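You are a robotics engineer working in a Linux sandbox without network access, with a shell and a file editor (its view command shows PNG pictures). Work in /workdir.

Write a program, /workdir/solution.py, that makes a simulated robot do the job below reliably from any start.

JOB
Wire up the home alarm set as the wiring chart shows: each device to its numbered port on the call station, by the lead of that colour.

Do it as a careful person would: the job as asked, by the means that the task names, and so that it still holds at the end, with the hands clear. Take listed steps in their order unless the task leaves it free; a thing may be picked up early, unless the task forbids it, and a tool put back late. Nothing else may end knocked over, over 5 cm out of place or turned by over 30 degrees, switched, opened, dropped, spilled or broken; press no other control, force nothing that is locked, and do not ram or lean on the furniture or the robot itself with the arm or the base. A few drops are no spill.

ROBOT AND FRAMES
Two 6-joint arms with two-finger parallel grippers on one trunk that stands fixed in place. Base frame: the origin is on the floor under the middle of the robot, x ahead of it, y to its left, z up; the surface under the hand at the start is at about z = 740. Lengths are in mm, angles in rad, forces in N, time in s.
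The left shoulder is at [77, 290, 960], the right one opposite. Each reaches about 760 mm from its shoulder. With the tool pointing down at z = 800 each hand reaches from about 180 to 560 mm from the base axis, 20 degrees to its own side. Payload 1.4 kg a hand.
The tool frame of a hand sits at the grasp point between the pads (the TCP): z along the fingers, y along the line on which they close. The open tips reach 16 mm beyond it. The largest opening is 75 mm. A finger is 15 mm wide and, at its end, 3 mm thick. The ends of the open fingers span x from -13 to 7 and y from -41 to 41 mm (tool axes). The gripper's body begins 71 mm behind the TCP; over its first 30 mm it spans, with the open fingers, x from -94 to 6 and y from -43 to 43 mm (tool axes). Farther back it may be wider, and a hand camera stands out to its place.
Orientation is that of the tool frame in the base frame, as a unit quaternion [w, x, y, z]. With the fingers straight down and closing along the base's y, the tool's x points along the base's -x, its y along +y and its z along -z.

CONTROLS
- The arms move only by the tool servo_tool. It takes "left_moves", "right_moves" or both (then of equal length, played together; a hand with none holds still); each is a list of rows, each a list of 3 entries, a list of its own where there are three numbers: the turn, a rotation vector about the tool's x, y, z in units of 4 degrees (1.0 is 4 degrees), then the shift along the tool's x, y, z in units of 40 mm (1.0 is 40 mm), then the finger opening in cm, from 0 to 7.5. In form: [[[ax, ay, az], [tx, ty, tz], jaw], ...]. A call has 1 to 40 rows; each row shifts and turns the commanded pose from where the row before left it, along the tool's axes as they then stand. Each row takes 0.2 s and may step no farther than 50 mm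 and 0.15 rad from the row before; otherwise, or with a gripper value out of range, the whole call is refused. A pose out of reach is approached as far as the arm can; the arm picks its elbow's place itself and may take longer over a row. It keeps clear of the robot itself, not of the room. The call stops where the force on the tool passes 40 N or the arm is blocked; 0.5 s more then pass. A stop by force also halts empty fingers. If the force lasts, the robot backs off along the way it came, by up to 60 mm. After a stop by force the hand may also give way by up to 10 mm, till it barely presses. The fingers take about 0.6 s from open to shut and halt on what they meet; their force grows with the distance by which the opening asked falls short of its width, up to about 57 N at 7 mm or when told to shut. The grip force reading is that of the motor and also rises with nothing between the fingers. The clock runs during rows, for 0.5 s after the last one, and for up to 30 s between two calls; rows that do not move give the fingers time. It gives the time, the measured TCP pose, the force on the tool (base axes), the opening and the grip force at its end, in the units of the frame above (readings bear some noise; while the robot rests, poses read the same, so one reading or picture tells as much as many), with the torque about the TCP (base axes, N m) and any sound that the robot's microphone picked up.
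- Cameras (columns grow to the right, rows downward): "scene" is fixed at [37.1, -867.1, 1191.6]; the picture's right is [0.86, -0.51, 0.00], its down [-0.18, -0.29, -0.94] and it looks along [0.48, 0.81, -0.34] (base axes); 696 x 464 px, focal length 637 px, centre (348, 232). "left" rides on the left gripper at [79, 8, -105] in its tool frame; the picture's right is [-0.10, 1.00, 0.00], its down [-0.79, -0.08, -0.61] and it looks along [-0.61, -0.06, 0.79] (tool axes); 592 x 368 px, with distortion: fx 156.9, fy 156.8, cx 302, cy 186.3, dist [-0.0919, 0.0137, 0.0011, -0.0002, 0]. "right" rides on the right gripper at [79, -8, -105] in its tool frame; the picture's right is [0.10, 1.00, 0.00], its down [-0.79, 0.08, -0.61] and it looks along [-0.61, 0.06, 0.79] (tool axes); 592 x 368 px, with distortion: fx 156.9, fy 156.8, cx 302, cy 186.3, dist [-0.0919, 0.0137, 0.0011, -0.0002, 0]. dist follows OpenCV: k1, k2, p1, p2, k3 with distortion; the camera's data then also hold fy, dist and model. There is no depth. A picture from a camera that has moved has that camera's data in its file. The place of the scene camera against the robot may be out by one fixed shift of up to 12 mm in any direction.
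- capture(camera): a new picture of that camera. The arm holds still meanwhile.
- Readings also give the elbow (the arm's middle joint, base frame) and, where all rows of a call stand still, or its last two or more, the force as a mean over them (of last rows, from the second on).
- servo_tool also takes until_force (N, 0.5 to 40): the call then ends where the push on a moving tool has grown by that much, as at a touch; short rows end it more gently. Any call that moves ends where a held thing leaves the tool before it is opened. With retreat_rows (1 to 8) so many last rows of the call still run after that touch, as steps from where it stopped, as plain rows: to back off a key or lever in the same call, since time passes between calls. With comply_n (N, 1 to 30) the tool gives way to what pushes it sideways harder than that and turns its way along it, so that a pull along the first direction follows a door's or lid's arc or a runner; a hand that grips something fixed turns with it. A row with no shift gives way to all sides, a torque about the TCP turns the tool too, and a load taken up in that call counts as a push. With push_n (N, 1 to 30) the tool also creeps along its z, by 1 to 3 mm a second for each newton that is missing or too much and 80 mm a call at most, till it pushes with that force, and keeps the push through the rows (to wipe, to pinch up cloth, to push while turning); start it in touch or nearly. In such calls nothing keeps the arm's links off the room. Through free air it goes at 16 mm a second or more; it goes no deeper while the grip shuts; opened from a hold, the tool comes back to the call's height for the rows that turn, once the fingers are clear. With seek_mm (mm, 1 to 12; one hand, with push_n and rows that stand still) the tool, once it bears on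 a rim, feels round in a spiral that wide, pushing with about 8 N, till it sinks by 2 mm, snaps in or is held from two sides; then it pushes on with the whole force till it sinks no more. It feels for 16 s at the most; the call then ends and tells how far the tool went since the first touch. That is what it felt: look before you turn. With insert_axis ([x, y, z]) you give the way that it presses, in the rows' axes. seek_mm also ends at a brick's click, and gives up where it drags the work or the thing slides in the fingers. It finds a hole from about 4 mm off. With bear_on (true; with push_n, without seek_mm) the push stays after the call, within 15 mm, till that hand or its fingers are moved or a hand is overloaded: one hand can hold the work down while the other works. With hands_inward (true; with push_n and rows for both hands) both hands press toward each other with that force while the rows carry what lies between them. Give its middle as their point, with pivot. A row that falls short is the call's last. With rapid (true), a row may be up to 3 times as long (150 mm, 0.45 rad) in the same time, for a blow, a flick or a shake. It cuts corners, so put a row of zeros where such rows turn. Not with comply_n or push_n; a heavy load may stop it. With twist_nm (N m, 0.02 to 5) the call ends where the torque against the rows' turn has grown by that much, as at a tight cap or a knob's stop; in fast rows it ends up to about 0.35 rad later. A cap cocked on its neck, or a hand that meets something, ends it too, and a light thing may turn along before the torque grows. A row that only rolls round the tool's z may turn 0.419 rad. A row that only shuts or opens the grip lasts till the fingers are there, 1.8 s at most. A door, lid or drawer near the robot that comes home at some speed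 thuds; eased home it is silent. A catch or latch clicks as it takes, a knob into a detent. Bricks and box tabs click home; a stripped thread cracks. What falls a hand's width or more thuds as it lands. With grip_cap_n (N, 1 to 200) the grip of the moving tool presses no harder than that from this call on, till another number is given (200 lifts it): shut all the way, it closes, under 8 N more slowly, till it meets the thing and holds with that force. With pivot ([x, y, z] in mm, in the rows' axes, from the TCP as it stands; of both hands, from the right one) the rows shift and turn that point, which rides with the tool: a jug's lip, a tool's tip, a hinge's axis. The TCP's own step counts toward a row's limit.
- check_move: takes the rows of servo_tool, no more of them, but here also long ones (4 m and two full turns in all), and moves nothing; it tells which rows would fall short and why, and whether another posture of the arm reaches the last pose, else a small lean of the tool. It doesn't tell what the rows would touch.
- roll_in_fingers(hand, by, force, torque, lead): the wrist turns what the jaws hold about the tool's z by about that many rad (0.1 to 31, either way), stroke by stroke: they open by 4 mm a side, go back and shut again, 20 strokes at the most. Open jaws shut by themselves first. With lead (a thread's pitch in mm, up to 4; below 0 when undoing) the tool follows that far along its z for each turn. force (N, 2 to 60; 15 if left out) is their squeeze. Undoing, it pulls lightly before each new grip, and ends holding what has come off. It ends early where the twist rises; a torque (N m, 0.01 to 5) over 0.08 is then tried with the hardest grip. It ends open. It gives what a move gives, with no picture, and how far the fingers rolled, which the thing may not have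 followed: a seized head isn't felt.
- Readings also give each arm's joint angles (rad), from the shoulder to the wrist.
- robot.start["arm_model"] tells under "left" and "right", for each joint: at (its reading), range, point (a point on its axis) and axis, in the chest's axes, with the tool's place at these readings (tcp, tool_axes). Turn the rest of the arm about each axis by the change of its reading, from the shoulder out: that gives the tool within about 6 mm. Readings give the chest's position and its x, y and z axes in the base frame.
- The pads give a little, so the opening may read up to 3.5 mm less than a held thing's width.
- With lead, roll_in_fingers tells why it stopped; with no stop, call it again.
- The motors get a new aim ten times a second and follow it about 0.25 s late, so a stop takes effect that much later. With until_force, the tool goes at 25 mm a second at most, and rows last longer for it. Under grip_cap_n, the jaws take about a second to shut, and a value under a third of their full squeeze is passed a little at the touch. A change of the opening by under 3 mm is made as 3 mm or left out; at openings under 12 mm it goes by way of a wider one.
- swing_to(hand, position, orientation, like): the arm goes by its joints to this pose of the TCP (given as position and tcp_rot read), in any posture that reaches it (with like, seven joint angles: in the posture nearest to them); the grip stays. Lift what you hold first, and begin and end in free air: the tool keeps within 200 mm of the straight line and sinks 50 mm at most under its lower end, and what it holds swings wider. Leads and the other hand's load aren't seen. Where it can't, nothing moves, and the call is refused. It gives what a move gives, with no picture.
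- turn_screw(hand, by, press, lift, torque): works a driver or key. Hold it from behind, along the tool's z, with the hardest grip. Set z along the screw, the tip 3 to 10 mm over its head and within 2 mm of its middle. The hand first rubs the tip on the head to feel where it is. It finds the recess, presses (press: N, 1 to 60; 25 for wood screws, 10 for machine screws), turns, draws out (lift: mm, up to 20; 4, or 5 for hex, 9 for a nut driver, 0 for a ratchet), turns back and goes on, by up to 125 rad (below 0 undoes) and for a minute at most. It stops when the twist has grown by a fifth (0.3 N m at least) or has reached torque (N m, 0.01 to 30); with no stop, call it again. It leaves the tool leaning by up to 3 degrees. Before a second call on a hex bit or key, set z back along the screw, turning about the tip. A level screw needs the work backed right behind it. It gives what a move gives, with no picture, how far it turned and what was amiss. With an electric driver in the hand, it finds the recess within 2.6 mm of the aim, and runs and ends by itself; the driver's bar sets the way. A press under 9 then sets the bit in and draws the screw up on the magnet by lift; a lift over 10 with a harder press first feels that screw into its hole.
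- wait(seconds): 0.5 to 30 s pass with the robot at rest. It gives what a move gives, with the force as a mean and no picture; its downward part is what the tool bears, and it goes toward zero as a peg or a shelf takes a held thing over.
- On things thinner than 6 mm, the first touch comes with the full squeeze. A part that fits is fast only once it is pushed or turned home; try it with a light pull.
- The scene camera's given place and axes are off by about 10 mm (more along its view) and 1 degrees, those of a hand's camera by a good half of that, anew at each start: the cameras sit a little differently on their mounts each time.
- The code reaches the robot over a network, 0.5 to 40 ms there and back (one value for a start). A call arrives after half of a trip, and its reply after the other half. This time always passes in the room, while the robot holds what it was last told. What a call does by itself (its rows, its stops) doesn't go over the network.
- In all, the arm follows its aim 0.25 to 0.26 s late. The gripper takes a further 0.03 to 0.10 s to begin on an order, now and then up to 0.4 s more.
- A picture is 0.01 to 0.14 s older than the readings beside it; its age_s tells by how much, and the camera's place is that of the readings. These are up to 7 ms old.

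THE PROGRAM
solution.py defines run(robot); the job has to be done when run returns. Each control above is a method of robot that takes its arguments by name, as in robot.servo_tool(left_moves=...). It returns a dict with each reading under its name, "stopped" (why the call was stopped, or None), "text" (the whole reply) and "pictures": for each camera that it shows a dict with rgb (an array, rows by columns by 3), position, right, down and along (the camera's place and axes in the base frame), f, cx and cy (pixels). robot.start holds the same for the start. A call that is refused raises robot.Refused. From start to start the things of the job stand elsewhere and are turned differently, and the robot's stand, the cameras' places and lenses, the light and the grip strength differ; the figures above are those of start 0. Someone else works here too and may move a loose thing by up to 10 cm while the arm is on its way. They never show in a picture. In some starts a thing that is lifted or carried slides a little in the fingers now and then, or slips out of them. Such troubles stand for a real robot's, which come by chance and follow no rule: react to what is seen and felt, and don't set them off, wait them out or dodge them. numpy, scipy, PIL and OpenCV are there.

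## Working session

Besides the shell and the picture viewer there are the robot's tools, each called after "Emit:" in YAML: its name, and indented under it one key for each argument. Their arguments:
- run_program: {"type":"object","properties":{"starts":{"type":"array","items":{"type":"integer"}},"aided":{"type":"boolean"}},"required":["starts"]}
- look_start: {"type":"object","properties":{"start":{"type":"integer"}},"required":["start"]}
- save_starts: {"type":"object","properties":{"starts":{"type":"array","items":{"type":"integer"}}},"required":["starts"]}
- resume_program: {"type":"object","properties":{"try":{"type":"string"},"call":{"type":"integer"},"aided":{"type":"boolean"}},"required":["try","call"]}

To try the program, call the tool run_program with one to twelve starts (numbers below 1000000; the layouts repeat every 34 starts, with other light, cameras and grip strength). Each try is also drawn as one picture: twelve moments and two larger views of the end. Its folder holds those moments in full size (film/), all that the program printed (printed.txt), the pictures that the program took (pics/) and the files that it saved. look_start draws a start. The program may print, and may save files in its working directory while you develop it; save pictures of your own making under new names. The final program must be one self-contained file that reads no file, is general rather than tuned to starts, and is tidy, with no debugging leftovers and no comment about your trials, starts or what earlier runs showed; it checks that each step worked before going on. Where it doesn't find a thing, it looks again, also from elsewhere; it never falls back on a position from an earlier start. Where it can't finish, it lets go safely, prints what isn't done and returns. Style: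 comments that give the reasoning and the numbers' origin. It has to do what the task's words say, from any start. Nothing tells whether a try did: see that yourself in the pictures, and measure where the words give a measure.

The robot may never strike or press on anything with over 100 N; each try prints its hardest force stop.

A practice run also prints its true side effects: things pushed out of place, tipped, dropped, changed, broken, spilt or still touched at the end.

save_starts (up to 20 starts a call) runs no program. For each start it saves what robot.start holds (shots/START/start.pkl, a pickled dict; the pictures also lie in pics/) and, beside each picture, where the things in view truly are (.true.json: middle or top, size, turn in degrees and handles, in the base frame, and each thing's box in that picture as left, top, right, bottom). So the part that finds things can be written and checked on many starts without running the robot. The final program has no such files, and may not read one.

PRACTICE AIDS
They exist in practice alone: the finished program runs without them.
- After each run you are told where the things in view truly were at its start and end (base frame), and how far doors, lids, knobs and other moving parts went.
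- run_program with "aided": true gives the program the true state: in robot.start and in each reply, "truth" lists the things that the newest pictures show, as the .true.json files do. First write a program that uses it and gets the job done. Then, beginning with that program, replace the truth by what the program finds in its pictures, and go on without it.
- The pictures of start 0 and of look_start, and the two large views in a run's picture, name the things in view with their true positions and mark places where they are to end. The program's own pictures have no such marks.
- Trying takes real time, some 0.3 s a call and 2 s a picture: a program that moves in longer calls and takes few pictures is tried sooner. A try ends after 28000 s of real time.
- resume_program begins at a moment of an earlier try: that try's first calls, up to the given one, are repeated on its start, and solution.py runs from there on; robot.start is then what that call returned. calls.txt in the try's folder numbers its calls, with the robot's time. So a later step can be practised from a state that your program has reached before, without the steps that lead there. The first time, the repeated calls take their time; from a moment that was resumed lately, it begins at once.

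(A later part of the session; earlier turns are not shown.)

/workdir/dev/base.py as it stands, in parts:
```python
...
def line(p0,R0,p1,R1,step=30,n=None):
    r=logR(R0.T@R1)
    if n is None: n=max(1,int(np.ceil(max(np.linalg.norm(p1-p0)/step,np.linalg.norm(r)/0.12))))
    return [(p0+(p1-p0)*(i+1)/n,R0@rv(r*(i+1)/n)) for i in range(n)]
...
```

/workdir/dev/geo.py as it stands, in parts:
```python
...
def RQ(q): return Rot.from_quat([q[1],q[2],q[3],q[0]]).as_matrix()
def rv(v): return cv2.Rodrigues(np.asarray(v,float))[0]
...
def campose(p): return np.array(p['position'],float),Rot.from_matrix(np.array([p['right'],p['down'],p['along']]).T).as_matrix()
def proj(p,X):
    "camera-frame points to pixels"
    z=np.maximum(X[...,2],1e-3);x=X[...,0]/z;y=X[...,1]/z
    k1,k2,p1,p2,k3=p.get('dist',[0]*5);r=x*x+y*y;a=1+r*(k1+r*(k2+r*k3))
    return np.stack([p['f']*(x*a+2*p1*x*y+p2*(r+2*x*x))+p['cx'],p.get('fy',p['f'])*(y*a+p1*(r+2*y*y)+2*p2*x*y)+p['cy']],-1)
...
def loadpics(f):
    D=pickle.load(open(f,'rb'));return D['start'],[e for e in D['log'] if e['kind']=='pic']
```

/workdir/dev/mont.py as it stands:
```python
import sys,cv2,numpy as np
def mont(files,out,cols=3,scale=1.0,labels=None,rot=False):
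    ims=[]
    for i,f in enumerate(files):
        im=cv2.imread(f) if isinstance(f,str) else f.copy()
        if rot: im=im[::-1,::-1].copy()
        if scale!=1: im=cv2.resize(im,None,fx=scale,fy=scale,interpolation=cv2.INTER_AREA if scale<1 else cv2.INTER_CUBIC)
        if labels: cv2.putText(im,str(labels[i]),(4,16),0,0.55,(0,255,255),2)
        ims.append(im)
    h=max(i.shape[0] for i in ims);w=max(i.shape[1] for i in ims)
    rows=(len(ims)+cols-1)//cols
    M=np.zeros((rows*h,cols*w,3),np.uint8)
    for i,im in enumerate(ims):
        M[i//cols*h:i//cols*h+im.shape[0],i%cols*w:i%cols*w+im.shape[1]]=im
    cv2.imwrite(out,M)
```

View /workdir/view/m0.png

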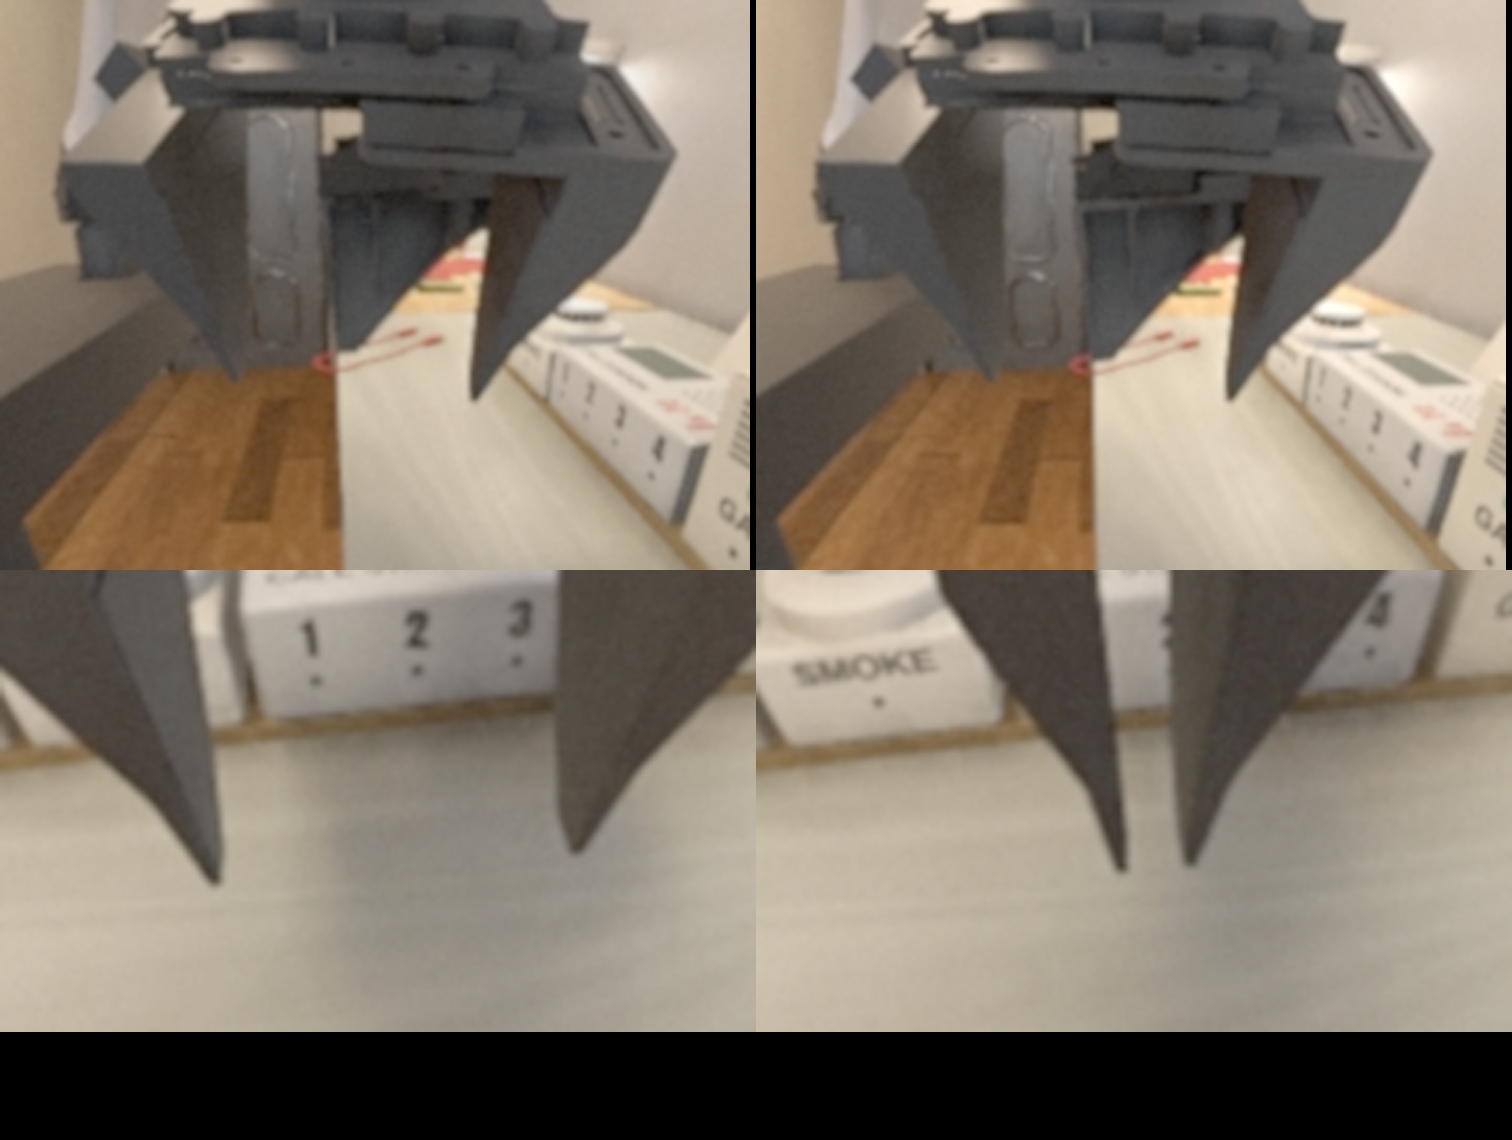

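```bash
cd /workdir; python3 -c "
import sys;sys.path.insert(0,'dev')
from geo import *
from mont import *
ims=[]
for n,h,y in [(19,'left',37.5),(4,'left',37.5),(24,'left',37.5)]:
    d=pickle.load(open(f'shots/{n}/start.pkl','rb'));p=d['pictures']['scene'];c,R=campose(p)
    P,Q=np.array(d[h+'_position']),RQ(d[h+'_tcp_rot'])
    X,Z=np.meshgrid(np.arange(130,-130,-.4),np.arange(-180,50,.4));W=np.stack([X,0*X+y,Z],-1)@Q.T+P
    m=proj(p,(W-c)@R).astype(np.float32);im=cv2.remap(p['rgb'],m[...,0],m[...,1],2)[:,:,::-1];im=(255*(im/255)**.5).astype(np.uint8).copy()
    for x in range(-120,130,20): cv2.line(im,(int((130-x)/.4),0),(int((130-x)/.4),600),(0,255,0) if x else (0,0,255),1)
    for z in range(-180,50,20): cv2.line(im,(0,int((z+180)/.4)),(700,int((z+180)/.4)),(0,255,0) if z else (0,0,255),1)
    ims.append(im)
mont(ims,'view/m0.png',3)
"
```

```text
(no output)
```

View /workdir/view/m0.png

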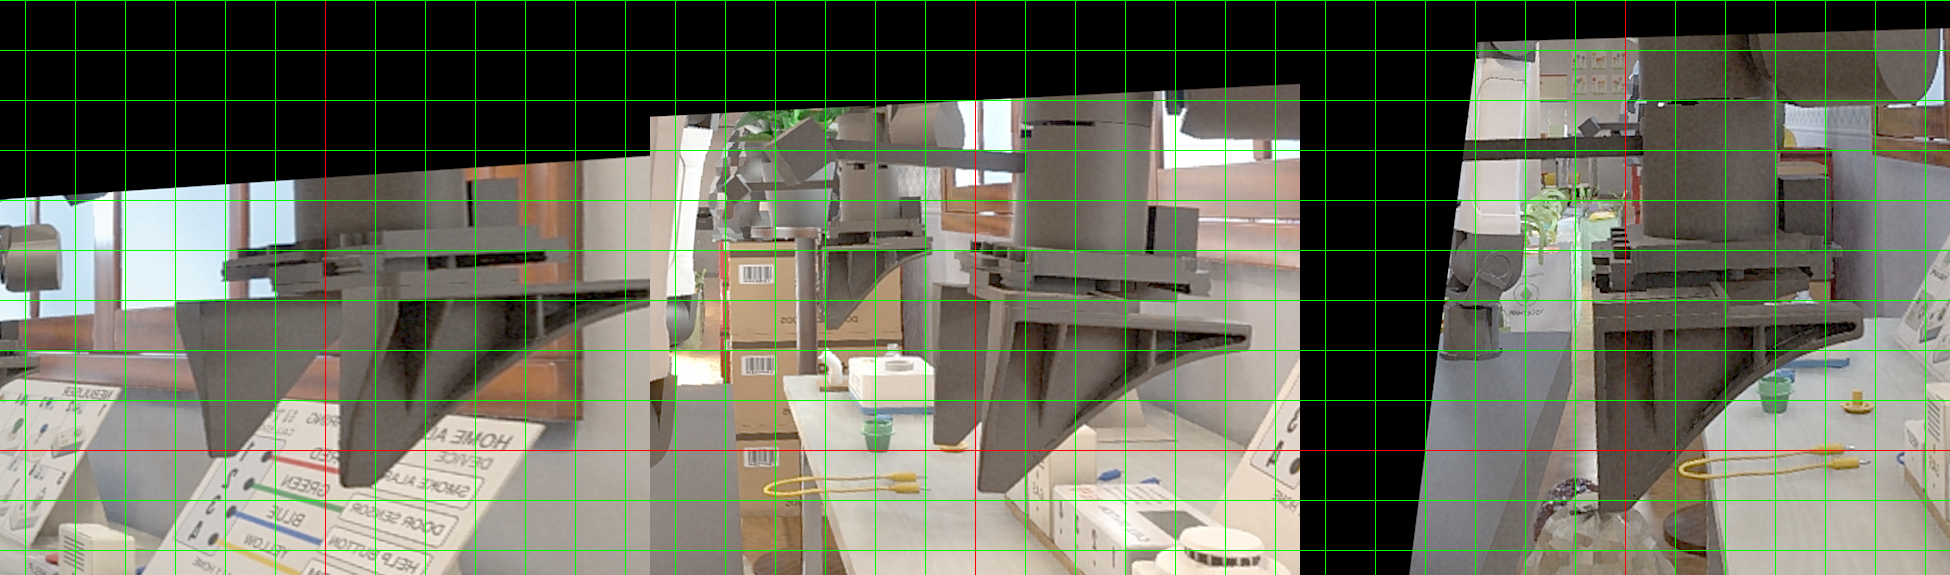

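```bash
cd /workdir; cat > dev/tips.py <<'E'
import sys;sys.path.insert(0,'dev')
from boot import *
def tip(p,uv):
    x0,y0=int(uv[0])-16,int(uv[1])-16
    g=cv2.resize(p['rgb'][y0:y0+40,x0:x0+33].max(2).astype(np.float32),None,fx=4,fy=4,interpolation=cv2.INTER_CUBIC)
    lo,hi=np.percentile(g[-40:],15),np.median(g[:30])
    if hi<1.8*lo: return None
    n,lab,st,_=cv2.connectedComponentsWithStats((g<(lo+hi)/2).astype(np.uint8))
    k=1+st[1:,4].argmax();ys,xs=np.nonzero(lab==k)
    if ys.min()<8 or ys.max()<159: return None
    m=ys<=ys.min()+4
    return np.array([x0+(xs[m].mean()+.5)/4-.5,y0+ys.min()/4-.5])
MT={'left':(np.array([79.1,7.8,-105.4]),np.array([[-.098,.995,0],[-.787,-.077,-.612],[-.609,-.06,.791]]).T),'right':(np.array([79.1,-7.7,-104.5]),np.array([[.098,.995,0],[-.787,.077,-.612],[-.609,.06,.791]]).T)}
for n in (0,6,13):
    s,P=loadpics(f'runs/006_start{n}/log.pkl')
    for h in ('left','right'):
        c,R=MT[h];R=Rot.from_matrix(R).as_matrix();O=[]
        for e in P[1:]:
            if e['h']!=h:continue
            w=e['r'][h+'_grip_width']
            if w<25:continue
            for sg in(-1,1):
                X=np.array([7,sg*(w/2+1.5),16]);uv=proj(e['pic'],(X-c)@R);t=tip(e['pic'],uv)
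                if t is not None:O.append((X,t))
        X=np.array([o[0] for o in O]);m=np.array([o[1] for o in O]);p=e['pic'] if e['h']==h else P[1]['pic']
        r=least_squares(lambda x:np.r_[(proj(p,(X-c-x[:3])@(rv(x[3:])@R))-m).ravel()/.3,x[:3]/5,x[3:]/.01],np.zeros(6),loss='cauchy')
        print(n,h,len(O),np.round(r.x[:3],1),np.round(np.degrees(r.x[3:]),2),'res',np.round(np.median(abs(r.fun[:-6]))*.3,2),(abs(r.fun[:-6])>3).sum())
E
python3 dev/tips.py
```

```text
0 left 27 [ 0.  -4.1  6.3] [ 0.13  0.04 -0.47] res 0.2 11
0 right 21 [-5.5  4.4  1.1] [ 0.18 -0.05 -0.47] res 0.26 10
6 left 16 [ 6.   2.  -4.4] [-0.04  0.03 -0.02] res 0.19 10
6 right 26 [ 1.7  5.4 -7.1] [-0.11  0.01  0.59] res 0.2 19
13 left 26 [4.4 6.1 5.9] [0.12 0.11 0.71] res 0.37 19
13 right 20 [12.9 -2.8 -4.6] [-0.2  -0.    0.09] res 0.25 16
```

```bash
cd /workdir; cat > dev/col.py <<'E'
import sys;sys.path.insert(0,'dev')
from geo import *
from mont import *
from collections import defaultdict
S=defaultdict(list);tabs=[]
for i in range(40):
    d=pickle.load(open(f'shots/{i}/start.pkl','rb'))
    for h in('left','right'):
        p=d['pictures'][h];c,R=campose(p);X,Y=np.meshgrid(np.arange(350,440,5.),np.arange(-300,350,5.))
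        m=proj(p,(np.stack([X,Y,0*X+740],-1)-c)@R).astype(np.float32);t=cv2.remap(p['rgb'],m[...,0],m[...,1],1).reshape(-1,3)
        t=t[t.sum(1)>=np.percentile(t.sum(1),50)];w=np.median(t,0);tabs.append(w)
        im=p['rgb']/w*.6;hsv=cv2.cvtColor(im.astype(np.float32),cv2.COLOR_RGB2HSV)
        for t in json.load(open(f'shots/{i}/pics/000_{h}.true.json'))['things']:
            if 'box' in t and ('plug' in t['name'] or t['name'] in('mist baffle','medicine cup','air filter')):
                x0,y0,x1,y1=t['box'];b=hsv[max(y0-1,0):y1+2,max(x0-1,0):x1+2].reshape(-1,3)
                if len(b)<150:continue
                k=np.argsort(-b[:,1]*b[:,2])[:6];v=np.median(im[max(y0-1,0):y1+2,max(x0-1,0):x1+2].reshape(-1,3)[k],0)
                S[t['name']].append(np.r_[v/.6,np.median((b[k,0]+30)%360)-30,np.median(b[k,1])])
tabs=np.array(tabs);print(np.percentile(tabs,[0,10,50,90,100],axis=0),np.percentile(tabs/tabs[:,1:2],[0,10,50,90,100],axis=0))
for k,v in S.items():print(k,len(v));print(np.percentile(v,[5,50,95],axis=0))
s,P=loadpics('runs/006_start6/log.pkl');p=P[38]['pic'];w=np.median(p['rgb'][60:140,200:400].reshape(-1,3),0);print(w)
hsv=cv2.cvtColor((p['rgb']/w*.6).astype(np.float32),cv2.COLOR_RGB2HSV)
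m=(hsv[...,1]>.35)&(hsv[...,2]>.15);print(np.histogram((hsv[...,0][m]+30)%360-30,np.arange(-30,70,5)))
E
python3 dev/col.py
```

```text
[[123.   115.    98.  ]
 [150.9  138.7  118.9 ]
 [175.   160.5  136.  ]
 [211.   189.55 163.1 ]
 [230.   211.   189.  ]] [[1.031 1.    0.78 ]
 [1.064 1.    0.828]
 [1.095 1.    0.86 ]
 [1.136 1.    0.896]
 [1.287 1.    0.934]]
red plug 117
[[0.75  0.275 0.246 0.892 0.597]
 [0.904 0.334 0.312 2.395 0.658]
 [1.056 0.392 0.368 4.023 0.703]]
yellow plug 126
[[ 0.715  0.591  0.233 41.348  0.576]
 [ 1.008  0.852  0.32  44.802  0.679]
 [ 1.228  1.046  0.445 48.526  0.747]]
blue plug 29
[[  0.233   0.34    0.635 223.939   0.42 ]
 [  0.345   0.461   0.801 225.178   0.569]
 [  0.412   0.569   1.055 226.782   0.656]]
medicine cup 40
[[  0.304   0.488   0.376   5.313   0.286]
 [  0.602   0.812   0.982 189.06    0.368]
 [  1.14    1.353   1.456 216.226   0.676]]
air filter 31
[[  0.336   0.566   0.931 213.272   0.497]
 [  0.52    0.857   1.305 215.951   0.617]
 [  0.784   1.123   1.696 217.366   0.656]]
mist baffle 36
[[ 0.728  0.516  0.142 37.15   0.635]
 [ 0.864  0.65   0.214 39.583  0.757]
 [ 0.999  0.781  0.38  41.708  0.821]]
green plug 15
[[  0.34    0.503   0.352  18.795   0.206]
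 [  0.446   0.73    0.464 123.496   0.37 ]
 [  1.4     1.287   1.2   159.881   0.556]]
[139. 124. 106.]
(array([    0,     0,     1,    25,    81,   287,  1393,  2433,  1918,  2844, 17253,  8164,   893,   578,  1064,  1361,    57,    67,    12]), array([-30, -25, -20, -15, -10,  -5,   0,   5,  10,  15,  20,  25,  30,  35,  40,  45,  50,  55,  60,  65]))
```

```bash
mkdir -p /workdir/src; cd /workdir; cat > src/10_geometry.py <<'E'
import cv2
import numpy as np
from PIL import Image, ImageDraw, ImageFont
from scipy.optimize import least_squares
from scipy.spatial.transform import Rotation
from scipy.special import ndtr

UP = np.array([0.0, 0.0, 1.0])


# ------------------------------------------------------------------ geometry

def rot(vector):
    return cv2.Rodrigues(np.asarray(vector, float))[0]


def rot_vector(matrix):
    return Rotation.from_matrix(matrix).as_rotvec()


def ahead(heading):
    """The level unit vector of a heading (degrees from x toward y)."""
    return np.array([np.cos(np.radians(heading)), np.sin(np.radians(heading)), 0.0])


def wrap(degrees):
    return (degrees + 180.0) % 360.0 - 180.0


def tool_axes(heading, tilt):
    """Fingers down, then raised by `tilt` degrees toward the heading. They close
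    across the heading, and the camera is behind them."""
    return rot(UP * np.radians(heading)) @ rot([0, -np.radians(tilt), 0]) @ np.diag([-1.0, 1.0, -1.0])


def between(start, end, step=25.0, turn=0.09):
    """Poses along the straight way from one pose to another, without the first."""
    (p0, r0), (p1, r1) = start, end
    swing = rot_vector(r0.T @ r1)
    n = int(max(np.linalg.norm(p1 - p0) / step, np.linalg.norm(swing) / turn)) + 1
    return [(p0 + (p1 - p0) * k / n, r0 @ rot(swing * k / n)) for k in range(1, n + 1)]


class View:
    """A hand camera's picture and where the camera stood, in the board's frame."""

    def __init__(self, picture, pose):
        self.rgb = picture["rgb"].astype(np.float32)
        self.focal = np.array([picture["f"], picture.get("fy", picture["f"])])
        self.centre = np.array([picture["cx"], picture["cy"]])
        self.dist = np.array(picture.get("dist", np.zeros(5)), float)
        self.pose = pose
        self.marks = []
        self.tints = {}

    def project(self, points, pose=None):
        """Pixels of points. What is far outside the field of view gets (-1000, -1000)."""
        position, axes = pose or self.pose
        local = (points - position) @ axes
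        depth = np.maximum(local[..., 2], 1e-3)
        x, y = local[..., 0] / depth, local[..., 1] / depth
        k1, k2, p1, p2, k3 = self.dist
        r = np.minimum(x * x + y * y, 9.0)
        gain = 1 + r * (k1 + r * (k2 + r * k3))
        pixels = np.stack([x * gain + 2 * p1 * x * y + p2 * (r + 2 * x * x),
                           y * gain + 2 * p2 * x * y + p1 * (r + 2 * y * y)], -1)
        return np.where(r[..., None] < 9.0, pixels * self.focal + self.centre, -1000.0)

    def shows(self, pixels, margin=4):
        size = np.array(self.rgb.shape[1::-1])
        return np.all((pixels > margin) & (pixels < size - 1 - margin), -1)

    def sample(self, image, points, pose=None):
        """An image's values at a two-dimensional grid of points."""
        pixels = self.project(points, pose).astype(np.float32)
        return cv2.remap(image, pixels[..., 0], pixels[..., 1], cv2.INTER_CUBIC)


class Chain:
    """One arm's six joints, from the model that the robot gives at the start."""
    JOINTS = [0, 1, 3, 4, 5, 6]  # the third of the seven readings is a dummy

    def __init__(self, start, side):
        model = start["arm_model"][side]
        chest, axes = np.array(start["chest position"]), np.array(start["chest axes"])
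        self.at = np.array(model["at"])[self.JOINTS]
        self.low, self.high = np.array(model["range"])[self.JOINTS].T
        self.points = np.array(model["point"])[self.JOINTS] @ axes + chest
        self.axes = np.array(model["axis"])[self.JOINTS] @ axes
        self.axes /= np.linalg.norm(self.axes, axis=1)[:, None]
        self.tcp = np.array(model["tcp"]) @ axes + chest
        self.tool = Rotation.from_matrix((np.array(model["tool_axes"]) @ axes).T).as_matrix()

    def forward(self, q):
        """The tool's position and axes, and each joint's axis and point."""
        turn, shift, axes, points = np.eye(3), np.zeros(3), [], []
        for axis, point, angle in zip(self.axes, self.points, q - self.at):
            axes.append(turn @ axis)
            points.append(turn @ point + shift)
            turn = turn @ rot(axis * angle)
            shift = points[-1] - turn @ point
        return turn @ self.tcp + shift, turn @ self.tool, np.array(axes), np.array(points)

    def inverse(self, pose, q):
        """Joint angles near q for a pose, and whether they reach it (damped Newton steps;
        200 mm, about the hand's length, weighs turns against shifts)."""
        for _ in range(25):
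            position, tool, axes, points = self.forward(q)
            miss = np.r_[pose[0] - position, 200 * rot_vector(pose[1] @ tool.T)]
            if np.abs(miss).max() < 0.02:
                break
            jacobian = np.vstack([np.cross(axes, position - points).T, 200 * axes.T])
            step = np.linalg.solve(jacobian.T @ jacobian + 50 * np.eye(6), jacobian.T @ miss)
            q = np.clip(q + step / max(1.0, np.abs(step).max() / 0.5), self.low, self.high)
        return q, np.abs(miss).max() < 0.5
E
cat > src/20_board.py <<'E'


# ------------------------------------------------------------------ the board

# The board's frame: the origin is on the table below the middle of the call
# station's front, x points into the sockets, y to the left and z up. The sizes
# below are those of the alarm set, measured from pictures taken all round it.
SOCKET_Z = 30.0
SOCKETS = {"door": 238.0, "smoke": 150.0, "port 1": 66.0, "port 2": 22.0,
           "port 3": -22.0, "port 4": -66.0, "gas": -137.8, "help": -224.6}

# Marks on the fronts, which lie in one plane: text ("" for a dot), y, z, width, height.
NAMES = [("DOOR", 238.3, 48.3, 40.5, 9.7), ("SMOKE", 150.9, 48.3, 59.3, 11.6),
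         ("1", 66.6, 50.3, 5.1, 17.1), ("2", 22.2, 50.6, 9.1, 17.4),
         ("3", -21.4, 50.7, 8.9, 17.3), ("4", -65.3, 50.5, 10.9, 20.2),
         ("GAS", -137.2, 48.2, 34.9, 11.8), ("HELP", -224.5, 47.7, 44.6, 11.2)]
LAMPS = [("", 238.2, 76.6, 8.6, 8.6), ("", -137.9, 65.2, 8.6, 8.6)]
MARKS = NAMES + LAMPS + [("", y, SOCKET_Z, 4.8, 4.8) for y in SOCKETS.values()]


def draw_mark(text, width, height):
    """A mark's ink at 1 mm a pixel, with 4 mm of blank around it."""
    if text:
        sheet = Image.new("L", (600, 200))
        ImageDraw.Draw(sheet).text((20, 20), text, 255, ImageFont.load_default(100), stroke_width=3)
    else:
        sheet = Image.new("L", (102, 102))
        ImageDraw.Draw(sheet).ellipse((1, 1, 100, 100), 255)
    ink = np.array(sheet.crop(sheet.getbbox()), np.float32) / 255
    rows, columns = ink.shape
    ink = cv2.copyMakeBorder(ink, 50, 50, 50, 50, cv2.BORDER_CONSTANT)
    ink = cv2.GaussianBlur(ink, (0, 0), sigmaX=0.4 * columns / width, sigmaY=0.4 * rows / height)
    half_w, half_h = int(width / 2 + 4), int(height / 2 + 4)
    y, x = np.mgrid[-half_h:half_h + 1, -half_w:half_w + 1].astype(np.float32)
    return cv2.remap(ink, (x / width + 0.5) * columns + 49.5, (y / height + 0.5) * rows + 49.5,
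                     cv2.INTER_LINEAR)


INK = [draw_mark(text, width, height) for text, _, _, width, height in MARKS]


def front_grid(y, z, half_w, half_h, step=1.0):
    """Points on the plane of the fronts, laid out as one sees them standing before it."""
    down, right = np.mgrid[-half_h:half_h + 1, -half_w:half_w + 1] * step
    return np.stack([np.zeros_like(right), y - right, z - down], -1)


def match_marks(view, radius):
    """[(point, pixel)] for each mark that shows within `radius` mm of where it should."""
    gray, faintest = view.rgb.mean(2), view.rgb.min(2)
    found = []
    for (text, y, z, _, _), ink in zip(MARKS, INK):
        point = np.array([0.0, y, z])
        pixels = view.project(point + np.array([[0, 0, 0], [0, 1, 0], [0, 0, 1]]))
        if view.pose[0][0] > -30 or not view.shows(pixels, 8).all():
            continue
        grain = 1 / np.linalg.norm(pixels[1:] - pixels[0], axis=1)  # mm a pixel
        if grain.max() > (4.5 if text else 3.0):
            continue
        rows, columns = ink.shape
        grid = front_grid(y, z, columns // 2 + radius, rows // 2 + radius)
        blurred = cv2.GaussianBlur(ink, (0, 0), sigmaX=0.9 * grain[0], sigmaY=0.9 * grain[1])
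        score = cv2.matchTemplate(-view.sample(gray, grid), blurred, cv2.TM_CCOEFF_NORMED)
        i, j = np.unravel_index(score.argmax(), score.shape)
        if score[i, j] < 0.7 or min(i, j) == 0 or max(i, j) == 2 * radius:
            continue
        # A finger, plug or cord in front of the mark has to cross its blank rim.
        patch = view.sample(faintest, grid[i:i + rows, j:j + columns])
        rim = np.r_[patch[0], patch[-1], patch[:, 0], patch[:, -1]]
        if rim.min() < 0.62 * np.median(rim) or np.median(rim) < 0.2 * np.percentile(faintest, 80):
            continue
        peak = [0.5 * (a - c) / (a - 2 * b + c) for a, b, c in (score[i, j - 1:j + 2], score[i - 1:i + 2, j])]
        found.append((point, view.project(point + [0, radius - j - peak[0], radius - i - peak[1]])))
    return found


def search_board(view):
    """Where the eight names show, as [(point, pixel)], when the board may be 150 mm and
    15 degrees from where the view's pose has it. The picture is laid on trial planes,
    and the row of names is slid, stretched and slanted over each."""
    gray = cv2.GaussianBlur(view.rgb.mean(2), (0, 0), 0.5)
    inks = [cv2.GaussianBlur(ink, (0, 0), 2.0)[::2, ::2] for ink in INK[:len(NAMES)]]
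    places = np.array([name[1:3] for name in NAMES]) - [0, 50]
    grid = front_grid(0, 50, 240, 55, 2.0)
    best, pixels = 0.0, None
    for depth in range(-120, 121, 40):
        for yaw in np.radians(np.arange(-15, 16, 6)):
            plane = grid @ rot(UP * yaw).T + [depth, 0, 0]
            flat = -view.sample(gray, plane)
            scores = []
            for ink in inks:
                i, j = ink.shape[0] // 2, ink.shape[1] // 2
                padded = cv2.copyMakeBorder(flat, i, i, j, j, cv2.BORDER_REPLICATE)
                scores.append(cv2.matchTemplate(padded, ink, cv2.TM_CCOEFF_NORMED))
            loose = [cv2.dilate(np.maximum(s, 0) ** 2, np.ones((3, 5))) for s in scores]
            for scale in np.arange(0.93, 1.08, 0.02):
                for slant in np.radians(np.arange(-8, 8.1, 1.0)):
                    at = np.rint([[20 - 0.5 * scale * (z + y * slant), 135 - 0.5 * scale * y]
                                  for y, z in places]).astype(int)
                    total = sum(s[i:i + 70, j:j + 210] for s, (i, j) in zip(loose, at))
                    if total.max() > best:
                        best, pixels = total.max(), []
                        for s, (i, j) in zip(scores, at + np.unravel_index(total.argmax(), total.shape)):
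                            near = s[i - 1:i + 2, j - 2:j + 3]
                            a, b = np.unravel_index(near.argmax(), near.shape)
                            pixels.append(view.project(plane[i + a - 1, j + b - 2]) if near.max() > 0.55 else None)
    return [(np.array([0.0, name[1], name[2]]), pixel)
            for name, pixel in zip(NAMES, pixels or []) if pixel is not None]


def find_tip(view, pixel, radius):
    """The end of the dark finger near a pixel, if plain table lies behind it.
    The camera is upside down, so the fingers point to the picture's top."""
    left, top = np.rint(pixel).astype(int) - radius
    patch = view.rgb[top:top + 2 * radius + 12, left:left + 2 * radius + 1].max(2)
    patch = cv2.resize(patch, None, fx=4, fy=4, interpolation=cv2.INTER_CUBIC)
    dark, light = np.percentile(patch[-24:], 5), np.median(patch[:24])
    if light < 1.7 * dark:
        return None
    _, labels, stats, _ = cv2.connectedComponentsWithStats(np.uint8(patch < (dark + light) / 2))
    rows, columns = np.nonzero(labels == 1 + stats[1:, cv2.CC_STAT_AREA].argmax())
    if rows.min() < 6 or rows.max() < len(patch) - 1:
        return None
    return np.array([left + (columns[rows <= rows.min() + 4].mean() + 0.5) / 4 - 0.5, top + rows.min() / 4 - 0.5])
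E
cat > src/30_hand.py <<'E'


# ------------------------------------------------------------------ one arm

class Trouble(Exception):
    """A step did not work; the message says how."""


class Hand:
    """An arm with its gripper and camera. Poses in and out are true ones, in the board's frame.

    The readings are off by degrees, so a Kalman filter learns from every picture of the
    board: the board's place, each joint's offset, the sag of the three joints that carry
    the weight, the camera's seat on the gripper, and a play that changes as joints move."""
    BOARD, OFFSET, SAG, SEAT, PLAY = slice(0, 4), slice(4, 10), slice(10, 13), slice(13, 19), slice(19, 25)
    PLAY_SPREAD = np.radians([0.15, 0.12, 0.12, 0.25, 0.25, 0.2])
    # How far (rad) each joint comes to rest behind its command; refined as the arm moves.
    FRICTION = np.array([0.006, 0.018, 0.017, 0.019, 0.017, 0.015])

    def __init__(self, robot, side):
        self.robot, self.side = robot, side
        self.sign = 1 if side == "left" else -1
        self.chain = Chain(robot.start, side)
        self.jaw = robot.start[side + "_grip_width"]
        self.read(robot.start)
        self.command = self.q
        self.friction = np.array([-self.FRICTION, self.FRICTION])
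        picture = robot.start["pictures"][side]
        position, tool = self.chain.forward(self.q)[:2]
        axes = Rotation.from_matrix(np.array([picture[k] for k in ("right", "down", "along")]).T).as_matrix()
        self.seat = (picture["position"] - position) @ tool, tool.T @ axes
        # Until it is seen, the board is taken to be half a metre ahead, on the 740 mm table.
        self.state = np.r_[510.0, 0.0, 740.0, np.zeros(22)]
        self.spread = np.diag(np.r_[100, 150, 4, 0.2, np.radians([1, 0.8, 0.8, 2.5, 2.5, 2.5, 0.25, 0.25, 0.3]),
                                    [6.0] * 3, np.radians([0.6] * 3), self.PLAY_SPREAD] ** 2)
        self.q_seen = self.q

    # ---- where the hand is

    def read(self, reply):
        """Take a call's readings. The pose reads finer than the joints do, so solve for them."""
        w, x, y, z = reply[self.side + "_tcp_rot"]
        pose = np.array(reply[self.side + "_position"]), Rotation.from_quat([x, y, z, w]).as_matrix()
        self.q = self.chain.inverse(pose, np.array(reply[self.side + "_joint angles"])[Chain.JOINTS])[0]
        self.width = reply[self.side + "_grip_width"]
        self.force = np.array(reply[self.side + "_force"])
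        self.reply = reply

    def levers(self, q):
        """The hand's weight's lever about the three pitch joints, in dm from a middling posture."""
        position, tool, axes, points = self.chain.forward(q)
        weight = position + tool @ [-44, 0, -110]
        return -np.cross(axes[1:4], weight - points[1:4])[:, 2] / 100 - [3.5, 2.5, 0.5]

    def joint_error(self, levers, state):
        return state[self.OFFSET] + state[self.PLAY] + np.r_[0, state[self.SAG] * levers, 0, 0]

    def tool_at(self, q, state=None, levers=None):
        state = self.state if state is None else state
        levers = self.levers(q) if levers is None else levers
        position, tool = self.chain.forward(q + self.joint_error(levers, state))[:2]
        board = rot(UP * state[3])
        return (position - state[:3]) @ board, board.T @ tool

    def camera_on(self, pose, state=None):
        seat = (self.state if state is None else state)[self.SEAT]
        return pose[0] + pose[1] @ (self.seat[0] + seat[:3]), pose[1] @ rot(seat[3:]) @ self.seat[1]

    @property
    def pose(self):
        return self.tool_at(self.q)

    def joints_for(self, pose, near):
        """The readings at which the tool truly has this pose, and whether it can."""
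        board = rot(UP * self.state[3])
        error = self.joint_error(self.levers(near), self.state)
        q, reached = self.chain.inverse((board @ pose[0] + self.state[:3], board @ pose[1]), near + error)
        return q - self.joint_error(self.levers(q - error), self.state), reached

    # ---- learning from pictures

    def learn(self, view, marks, tips=(), noise=0.25):
        """The filter's state and spread after seeing [(point, pixel)] of board marks and of
        fingertips (tool frame). Iterated, with ever less weight on what does not fit."""
        levers = self.levers(self.q)
        seen = np.array([pixel for _, pixel in [*marks, *tips]]).ravel()

        def expected(state):
            position, tool = pose = self.tool_at(self.q, state, levers)
            points = [p for p, _ in marks] + [position + tool @ p for p, _ in tips]
            return view.project(np.array(points), self.camera_on(pose, state)).ravel()

        state, steps = self.state, np.sqrt(np.diag(self.spread)) * 1e-3
        for slack in (np.inf, np.inf, 4.0, 2.0, 2.0):
            now = expected(state)
            jacobian = np.array([expected(state + step) - now for step in np.diag(steps)]).T / steps
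            miss = np.linalg.norm((seen - now).reshape(-1, 2), axis=1).repeat(2)
            variance = np.diag(noise ** 2 + (miss / slack) ** 2 + (miss / slack) ** 4 / noise ** 2)
            gain = np.linalg.solve(jacobian @ self.spread @ jacobian.T + variance, jacobian @ self.spread).T
            state = self.state + gain @ (seen - now + jacobian @ (state - self.state))
        fitting = np.sum(np.linalg.norm((seen - expected(state)).reshape(-1, 2), axis=1) < 3 * noise)
        spread = self.spread - gain @ jacobian @ self.spread
        return state, (spread + spread.T) / 2, fitting

    def look(self, search=False):
        """Take a picture and learn from the board in it. view.marks is empty if it wasn't seen."""
        picture = self.robot.capture(camera=self.side)["pictures"][self.side]
        # The farther a joint has moved, the less is left of the play it had.
        kept = np.ones(len(self.state))
        kept[self.PLAY] = 0.9 * np.exp(-np.abs(self.q - self.q_seen) / 0.3)
        self.state, self.spread, self.q_seen = self.state * kept, self.spread * np.outer(kept, kept), self.q
        self.spread[self.PLAY, self.PLAY] += np.diag(self.PLAY_SPREAD ** 2 * (1 - kept[self.PLAY] ** 2))
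        view = View(picture, self.camera_on(self.pose))
        state, spread = self.state, self.spread
        if search:
            names = search_board(view)
            if len(names) < 5:
                return view
            state = self.learn(view, names, noise=0.7)[0]
        for radius in (12, 6, 3):
            view.pose = self.camera_on(self.tool_at(self.q, state), state)
            marks = match_marks(view, radius)
            if len(marks) < 3:
                break
            state, spread, fitting = self.learn(view, marks)
            if radius < 12 and fitting >= max(8 if search else 3, 0.75 * len(marks)):
                self.state, self.spread, view.marks = state, spread, marks
                break
        view.pose = self.camera_on(self.pose)
        return view

    def learn_seat(self, view):
        """Fix the camera's seat from the two fingertips; tells whether both were seen."""
        position, tool = self.pose
        # The corners of the 3 mm thick tips that are nearest to the camera.
        corners = [np.array([7.0, side * (self.width / 2 + 1.5), 16.0]) for side in (-1, 1)]
        tips = [(corner, find_tip(view, view.project(position + tool @ corner), 18)) for corner in corners]
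        if any(pixel is None for _, pixel in tips):
            return False
        state, spread, fitting = self.learn(view, [], tips, noise=0.4)
        if fitting == 2:
            self.state, self.spread = state, spread
        return fitting == 2

    # ---- moving

    def send(self, commands, jaw=None, **options):
        """Play joint commands as rows, in as many calls as it takes."""
        self.jaw = self.jaw if jaw is None else jaw
        rows, last = [], self.chain.forward(self.command)[:2]
        for q in commands:
            for pose in between(last, self.chain.forward(q)[:2], 48.0, 0.145):
                turn, shift = rot_vector(last[1].T @ pose[1]), (pose[0] - last[0]) @ last[1]
                rows.append([(np.degrees(turn) / 4).tolist(), (shift / 40).tolist(), self.jaw / 10])
                last = pose
        for first in range(0, len(rows), 40):
            self.read(self.robot.servo_tool(**{self.side + "_moves": rows[first:first + 40]}, **options))
            if self.reply["stopped"]:
                self.command = self.q  # a stop takes the command back to about where the tool is
                return False
        self.command = commands[-1]
        return True

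    def follow(self, path, jaw=None, **options):
        """Move the joints along a path of readings. Each joint's command leads it by the
        friction, in the direction it is to go, so that it doesn't stop short."""
        lead, last, commands = self.command - self.q, self.q, []
        low, high = np.minimum(self.friction[0], lead), np.maximum(self.friction[1], lead)
        for q in path:
            lead = np.clip(lead + 12 * (q - last), low, high)
            gone = np.abs(q - self.q) > 0.03
            low, high = np.where(gone, self.friction[0], low), np.where(gone, self.friction[1], high)
            commands.append(np.clip(q + lead, self.chain.low, self.chain.high))
            last = q
        return self.send(commands + commands[-1:], jaw, **options)

    def move(self, *poses, jaw=None, step=25.0, free=True):
        """Go through poses by straight lines. `free`: it ends touching nothing."""
        path, last = [self.q], self.pose
        for target in poses:
            for pose in between(last, target, step):
                q, reached = self.joints_for(pose, path[-1])
                path.append(q)
            if not reached:
                raise Trouble(f"the {self.side} hand cannot reach {np.round(target[0])}")
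            last = target
        if not self.follow(path[1:], jaw):
            raise Trouble(f"the {self.side} hand was {self.reply['stopped']}")
        if free:
            final, lag = path[-1] - path[max(0, len(path) - 3)], self.command - self.q
            for row, way in ((0, -1), (1, 1)):
                slid = (way * final > 0.02) & (way * lag > 0)
                self.friction[row] += 0.15 * slid * (np.clip(lag, -0.03, 0.03) - self.friction[row])

    def grip(self, jaw):
        self.send([self.command] * 4, jaw)

    def relax(self):
        """Set the command to where the tool is, so that it presses on nothing."""
        position, tool = self.chain.forward(self.q)[:2]
        x, y, z, w = Rotation.from_matrix(tool).as_quat()
        self.command = self.q
        self.read(self.robot.swing_to(hand=self.side, position=position.tolist(), orientation=[w, x, y, z]))
E
cat > dev/replay.py <<'E'
import sys,glob,pickle,types,time
import numpy as np
np.set_printoptions(suppress=True,linewidth=200,precision=2)
def load(upto='99'):
    m=types.ModuleType('sol')
    src=''.join(open(f).read() for f in sorted(glob.glob('/workdir/src/*.py')) if f.split('/')[-1]<upto)
    exec(compile(src,'sol','exec'),m.__dict__);return m
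class Fake:
    def __init__(s,start): s.start=start
    def capture(s,camera): return dict(pictures={camera:s.pic})
E
cat > dev/t_track.py <<'E'
import sys;sys.path.insert(0,'dev')
from replay import *
S=load()
for n in (0,6,13):
    D=pickle.load(open(f'runs/006_start{n}/log.pkl','rb'));rb=Fake(D['start'])
    for h in('left','right'):
        H=S.Hand(rb,h);found=False;o=[];E=[]
        for e in D['log']:
            if e['kind']!='pic' or e['h']!=h:continue
            H.read(e['r']);rb.pic=e['pic'];p0=H.pose;t=time.time();v=H.look(not found);p1=H.pose
            if found and v.marks:E.append(np.r_[p1[0]-p0[0],np.degrees(S.rot_vector(p1[1]@p0[1].T))])
            o.append(f'{len(v.marks)}'+('' if found else f'({time.time()-t:.1f}s)'));found|=bool(v.marks)
        print(n,h,*o);print('   ',H.state[:3],np.degrees(H.state[3:13]),H.state[13:16],np.degrees(H.state[16:19]),'pred rms',np.sqrt(np.mean(np.array(E[4:])**2,0)),round(time.time()-t,2))
E
python3 dev/t_track.py
```

```text
0 left 16(1.0s) 12 11 10 14 18 7 14 12 14 12 16 17 12 15 13 18 16 13 8 13 15
    [479.92   0.22 748.21] [-0.59 -0.13 -0.66  0.23 -1.39 -0.94 -2.54  0.3  -0.1   0.07] [-0.15 -2.45  4.11] [-0.23 -0.77  0.24] pred rms [0.84 1.65 0.98 0.21 0.17 0.18] 0.13
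0 right 13(0.9s) 14 15 0 15 14 6 7 12 17 11 11 16 4 18 12 9 13 5 14 18 15
    [485.75  -2.78 746.32] [-0.09  0.11 -0.52  0.77 -3.09  1.51  2.86  0.22  0.13  0.16] [-5.97  4.07 -2.54] [ 0.32 -0.97  0.14] pred rms [0.93 1.85 0.88 0.26 0.18 0.25] 0.13
6 left 14(0.9s) 17 18 8 16 16 9 8 17 14 13 15 17 12 16 18 17 17 18 6 9 8
    [478.19   6.63 745.51] [-0.12  0.25 -0.41  0.22 -0.57  2.29 -3.37  0.16 -0.18 -0.04] [ 5.84  1.78 -7.12] [-0.21 -0.52  0.11] pred rms [0.97 0.88 0.65 0.19 0.15 0.22] 0.1
6 right 17(0.9s) 12 6 14 12 17 10 7 18 17 17 6 14 17 15 11 17 18 10 8 9 9
    [481.76  -0.19 742.86] [ 0.15  0.06 -0.27  0.39 -1.65  0.34 -0.2   0.28 -0.09  0.2 ] [ 1.99  3.99 -6.83] [-0.06 -0.69 -0.13] pred rms [1.34 1.03 0.78 0.29 0.22 0.2 ] 0.1
13 left 14(0.9s) 5 8 14 15 12 12 13 18 13 12 13 9 7 16 9 13 11 11 8 13 14
    [535.35  58.11 745.26] [ 0.09 -0.03 -0.43 -0.27 -1.59  2.48 -0.86  0.23 -0.1   0.13] [4.54 6.09 5.47] [ 0.16 -0.44 -0.03] pred rms [1.15 0.67 0.95 0.14 0.22 0.19] 0.11
13 right 16(0.9s) 12 14 6 11 5 8 16 9 13 11 18 6 12 4 15 8 12 14 16 8 9
    [524.41  56.29 746.22] [ 0.53  0.41 -0.58  0.07 -0.26 -0.14  2.09  0.1  -0.02  0.03] [11.74 -1.33 -4.3 ] [ 0.04 -0.43  0.23] pred rms [0.7  1.08 0.52 0.19 0.11 0.18] 0.09
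```

```bash
cd /workdir; cat > dev/t_touch.py <<'E'
import sys;sys.path.insert(0,'dev')
from replay import *
S=load()
D=pickle.load(open(f'runs/006_start13/log.pkl','rb'));rb=Fake(D['start']);h='left'
H=S.Hand(rb,h);found=False
for e in D['log']+pickle.load(open(f'runs/007_start13/log.pkl','rb'))['log']:
    if e['h']!=h:continue
    H.read(e['r'])
    if e['kind']=='pic':
        rb.pic=e['pic'];v=H.look(not found);found|=bool(v.marks)
        if H.width>25 and abs(H.pose[1][0,2])<.1: print('seat',H.width,H.learn_seat(v),H.state[13:16])
    p,R=H.pose
    if p[2]<25:print(e['kind'],p,'tip z',(p+R@[7,0,16])[2],len(v.marks))
E
python3 dev/t_touch.py
```

```text
seat 74.5 True [5.23 5.22 6.53]
seat 49.5 True [5.25 5.29 6.77]
seat 29.5 True [5.28 5.3  6.88]
move [-180.42   75.08   21.7 ] tip z 4.583726295453019 12
move [-141.62   40.44   20.78] tip z 3.895009084014802 12
move [-141.54   40.23   17.29] tip z 0.41726716394396846 12
move [-141.81   40.53   13.95] tip z -2.936222689335736 12
move [-141.71   40.63   13.65] tip z -3.226428876983004 12
pic [-141.24   40.32   13.96] tip z -2.9342416867112036 11
move [-139.79   40.85   14.31] tip z -2.556173051114712 11
move [-139.91   39.28   13.61] tip z -3.259302628131916 11
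move [-181.97   74.74   17.18] tip z 0.04774471282941306 11
```

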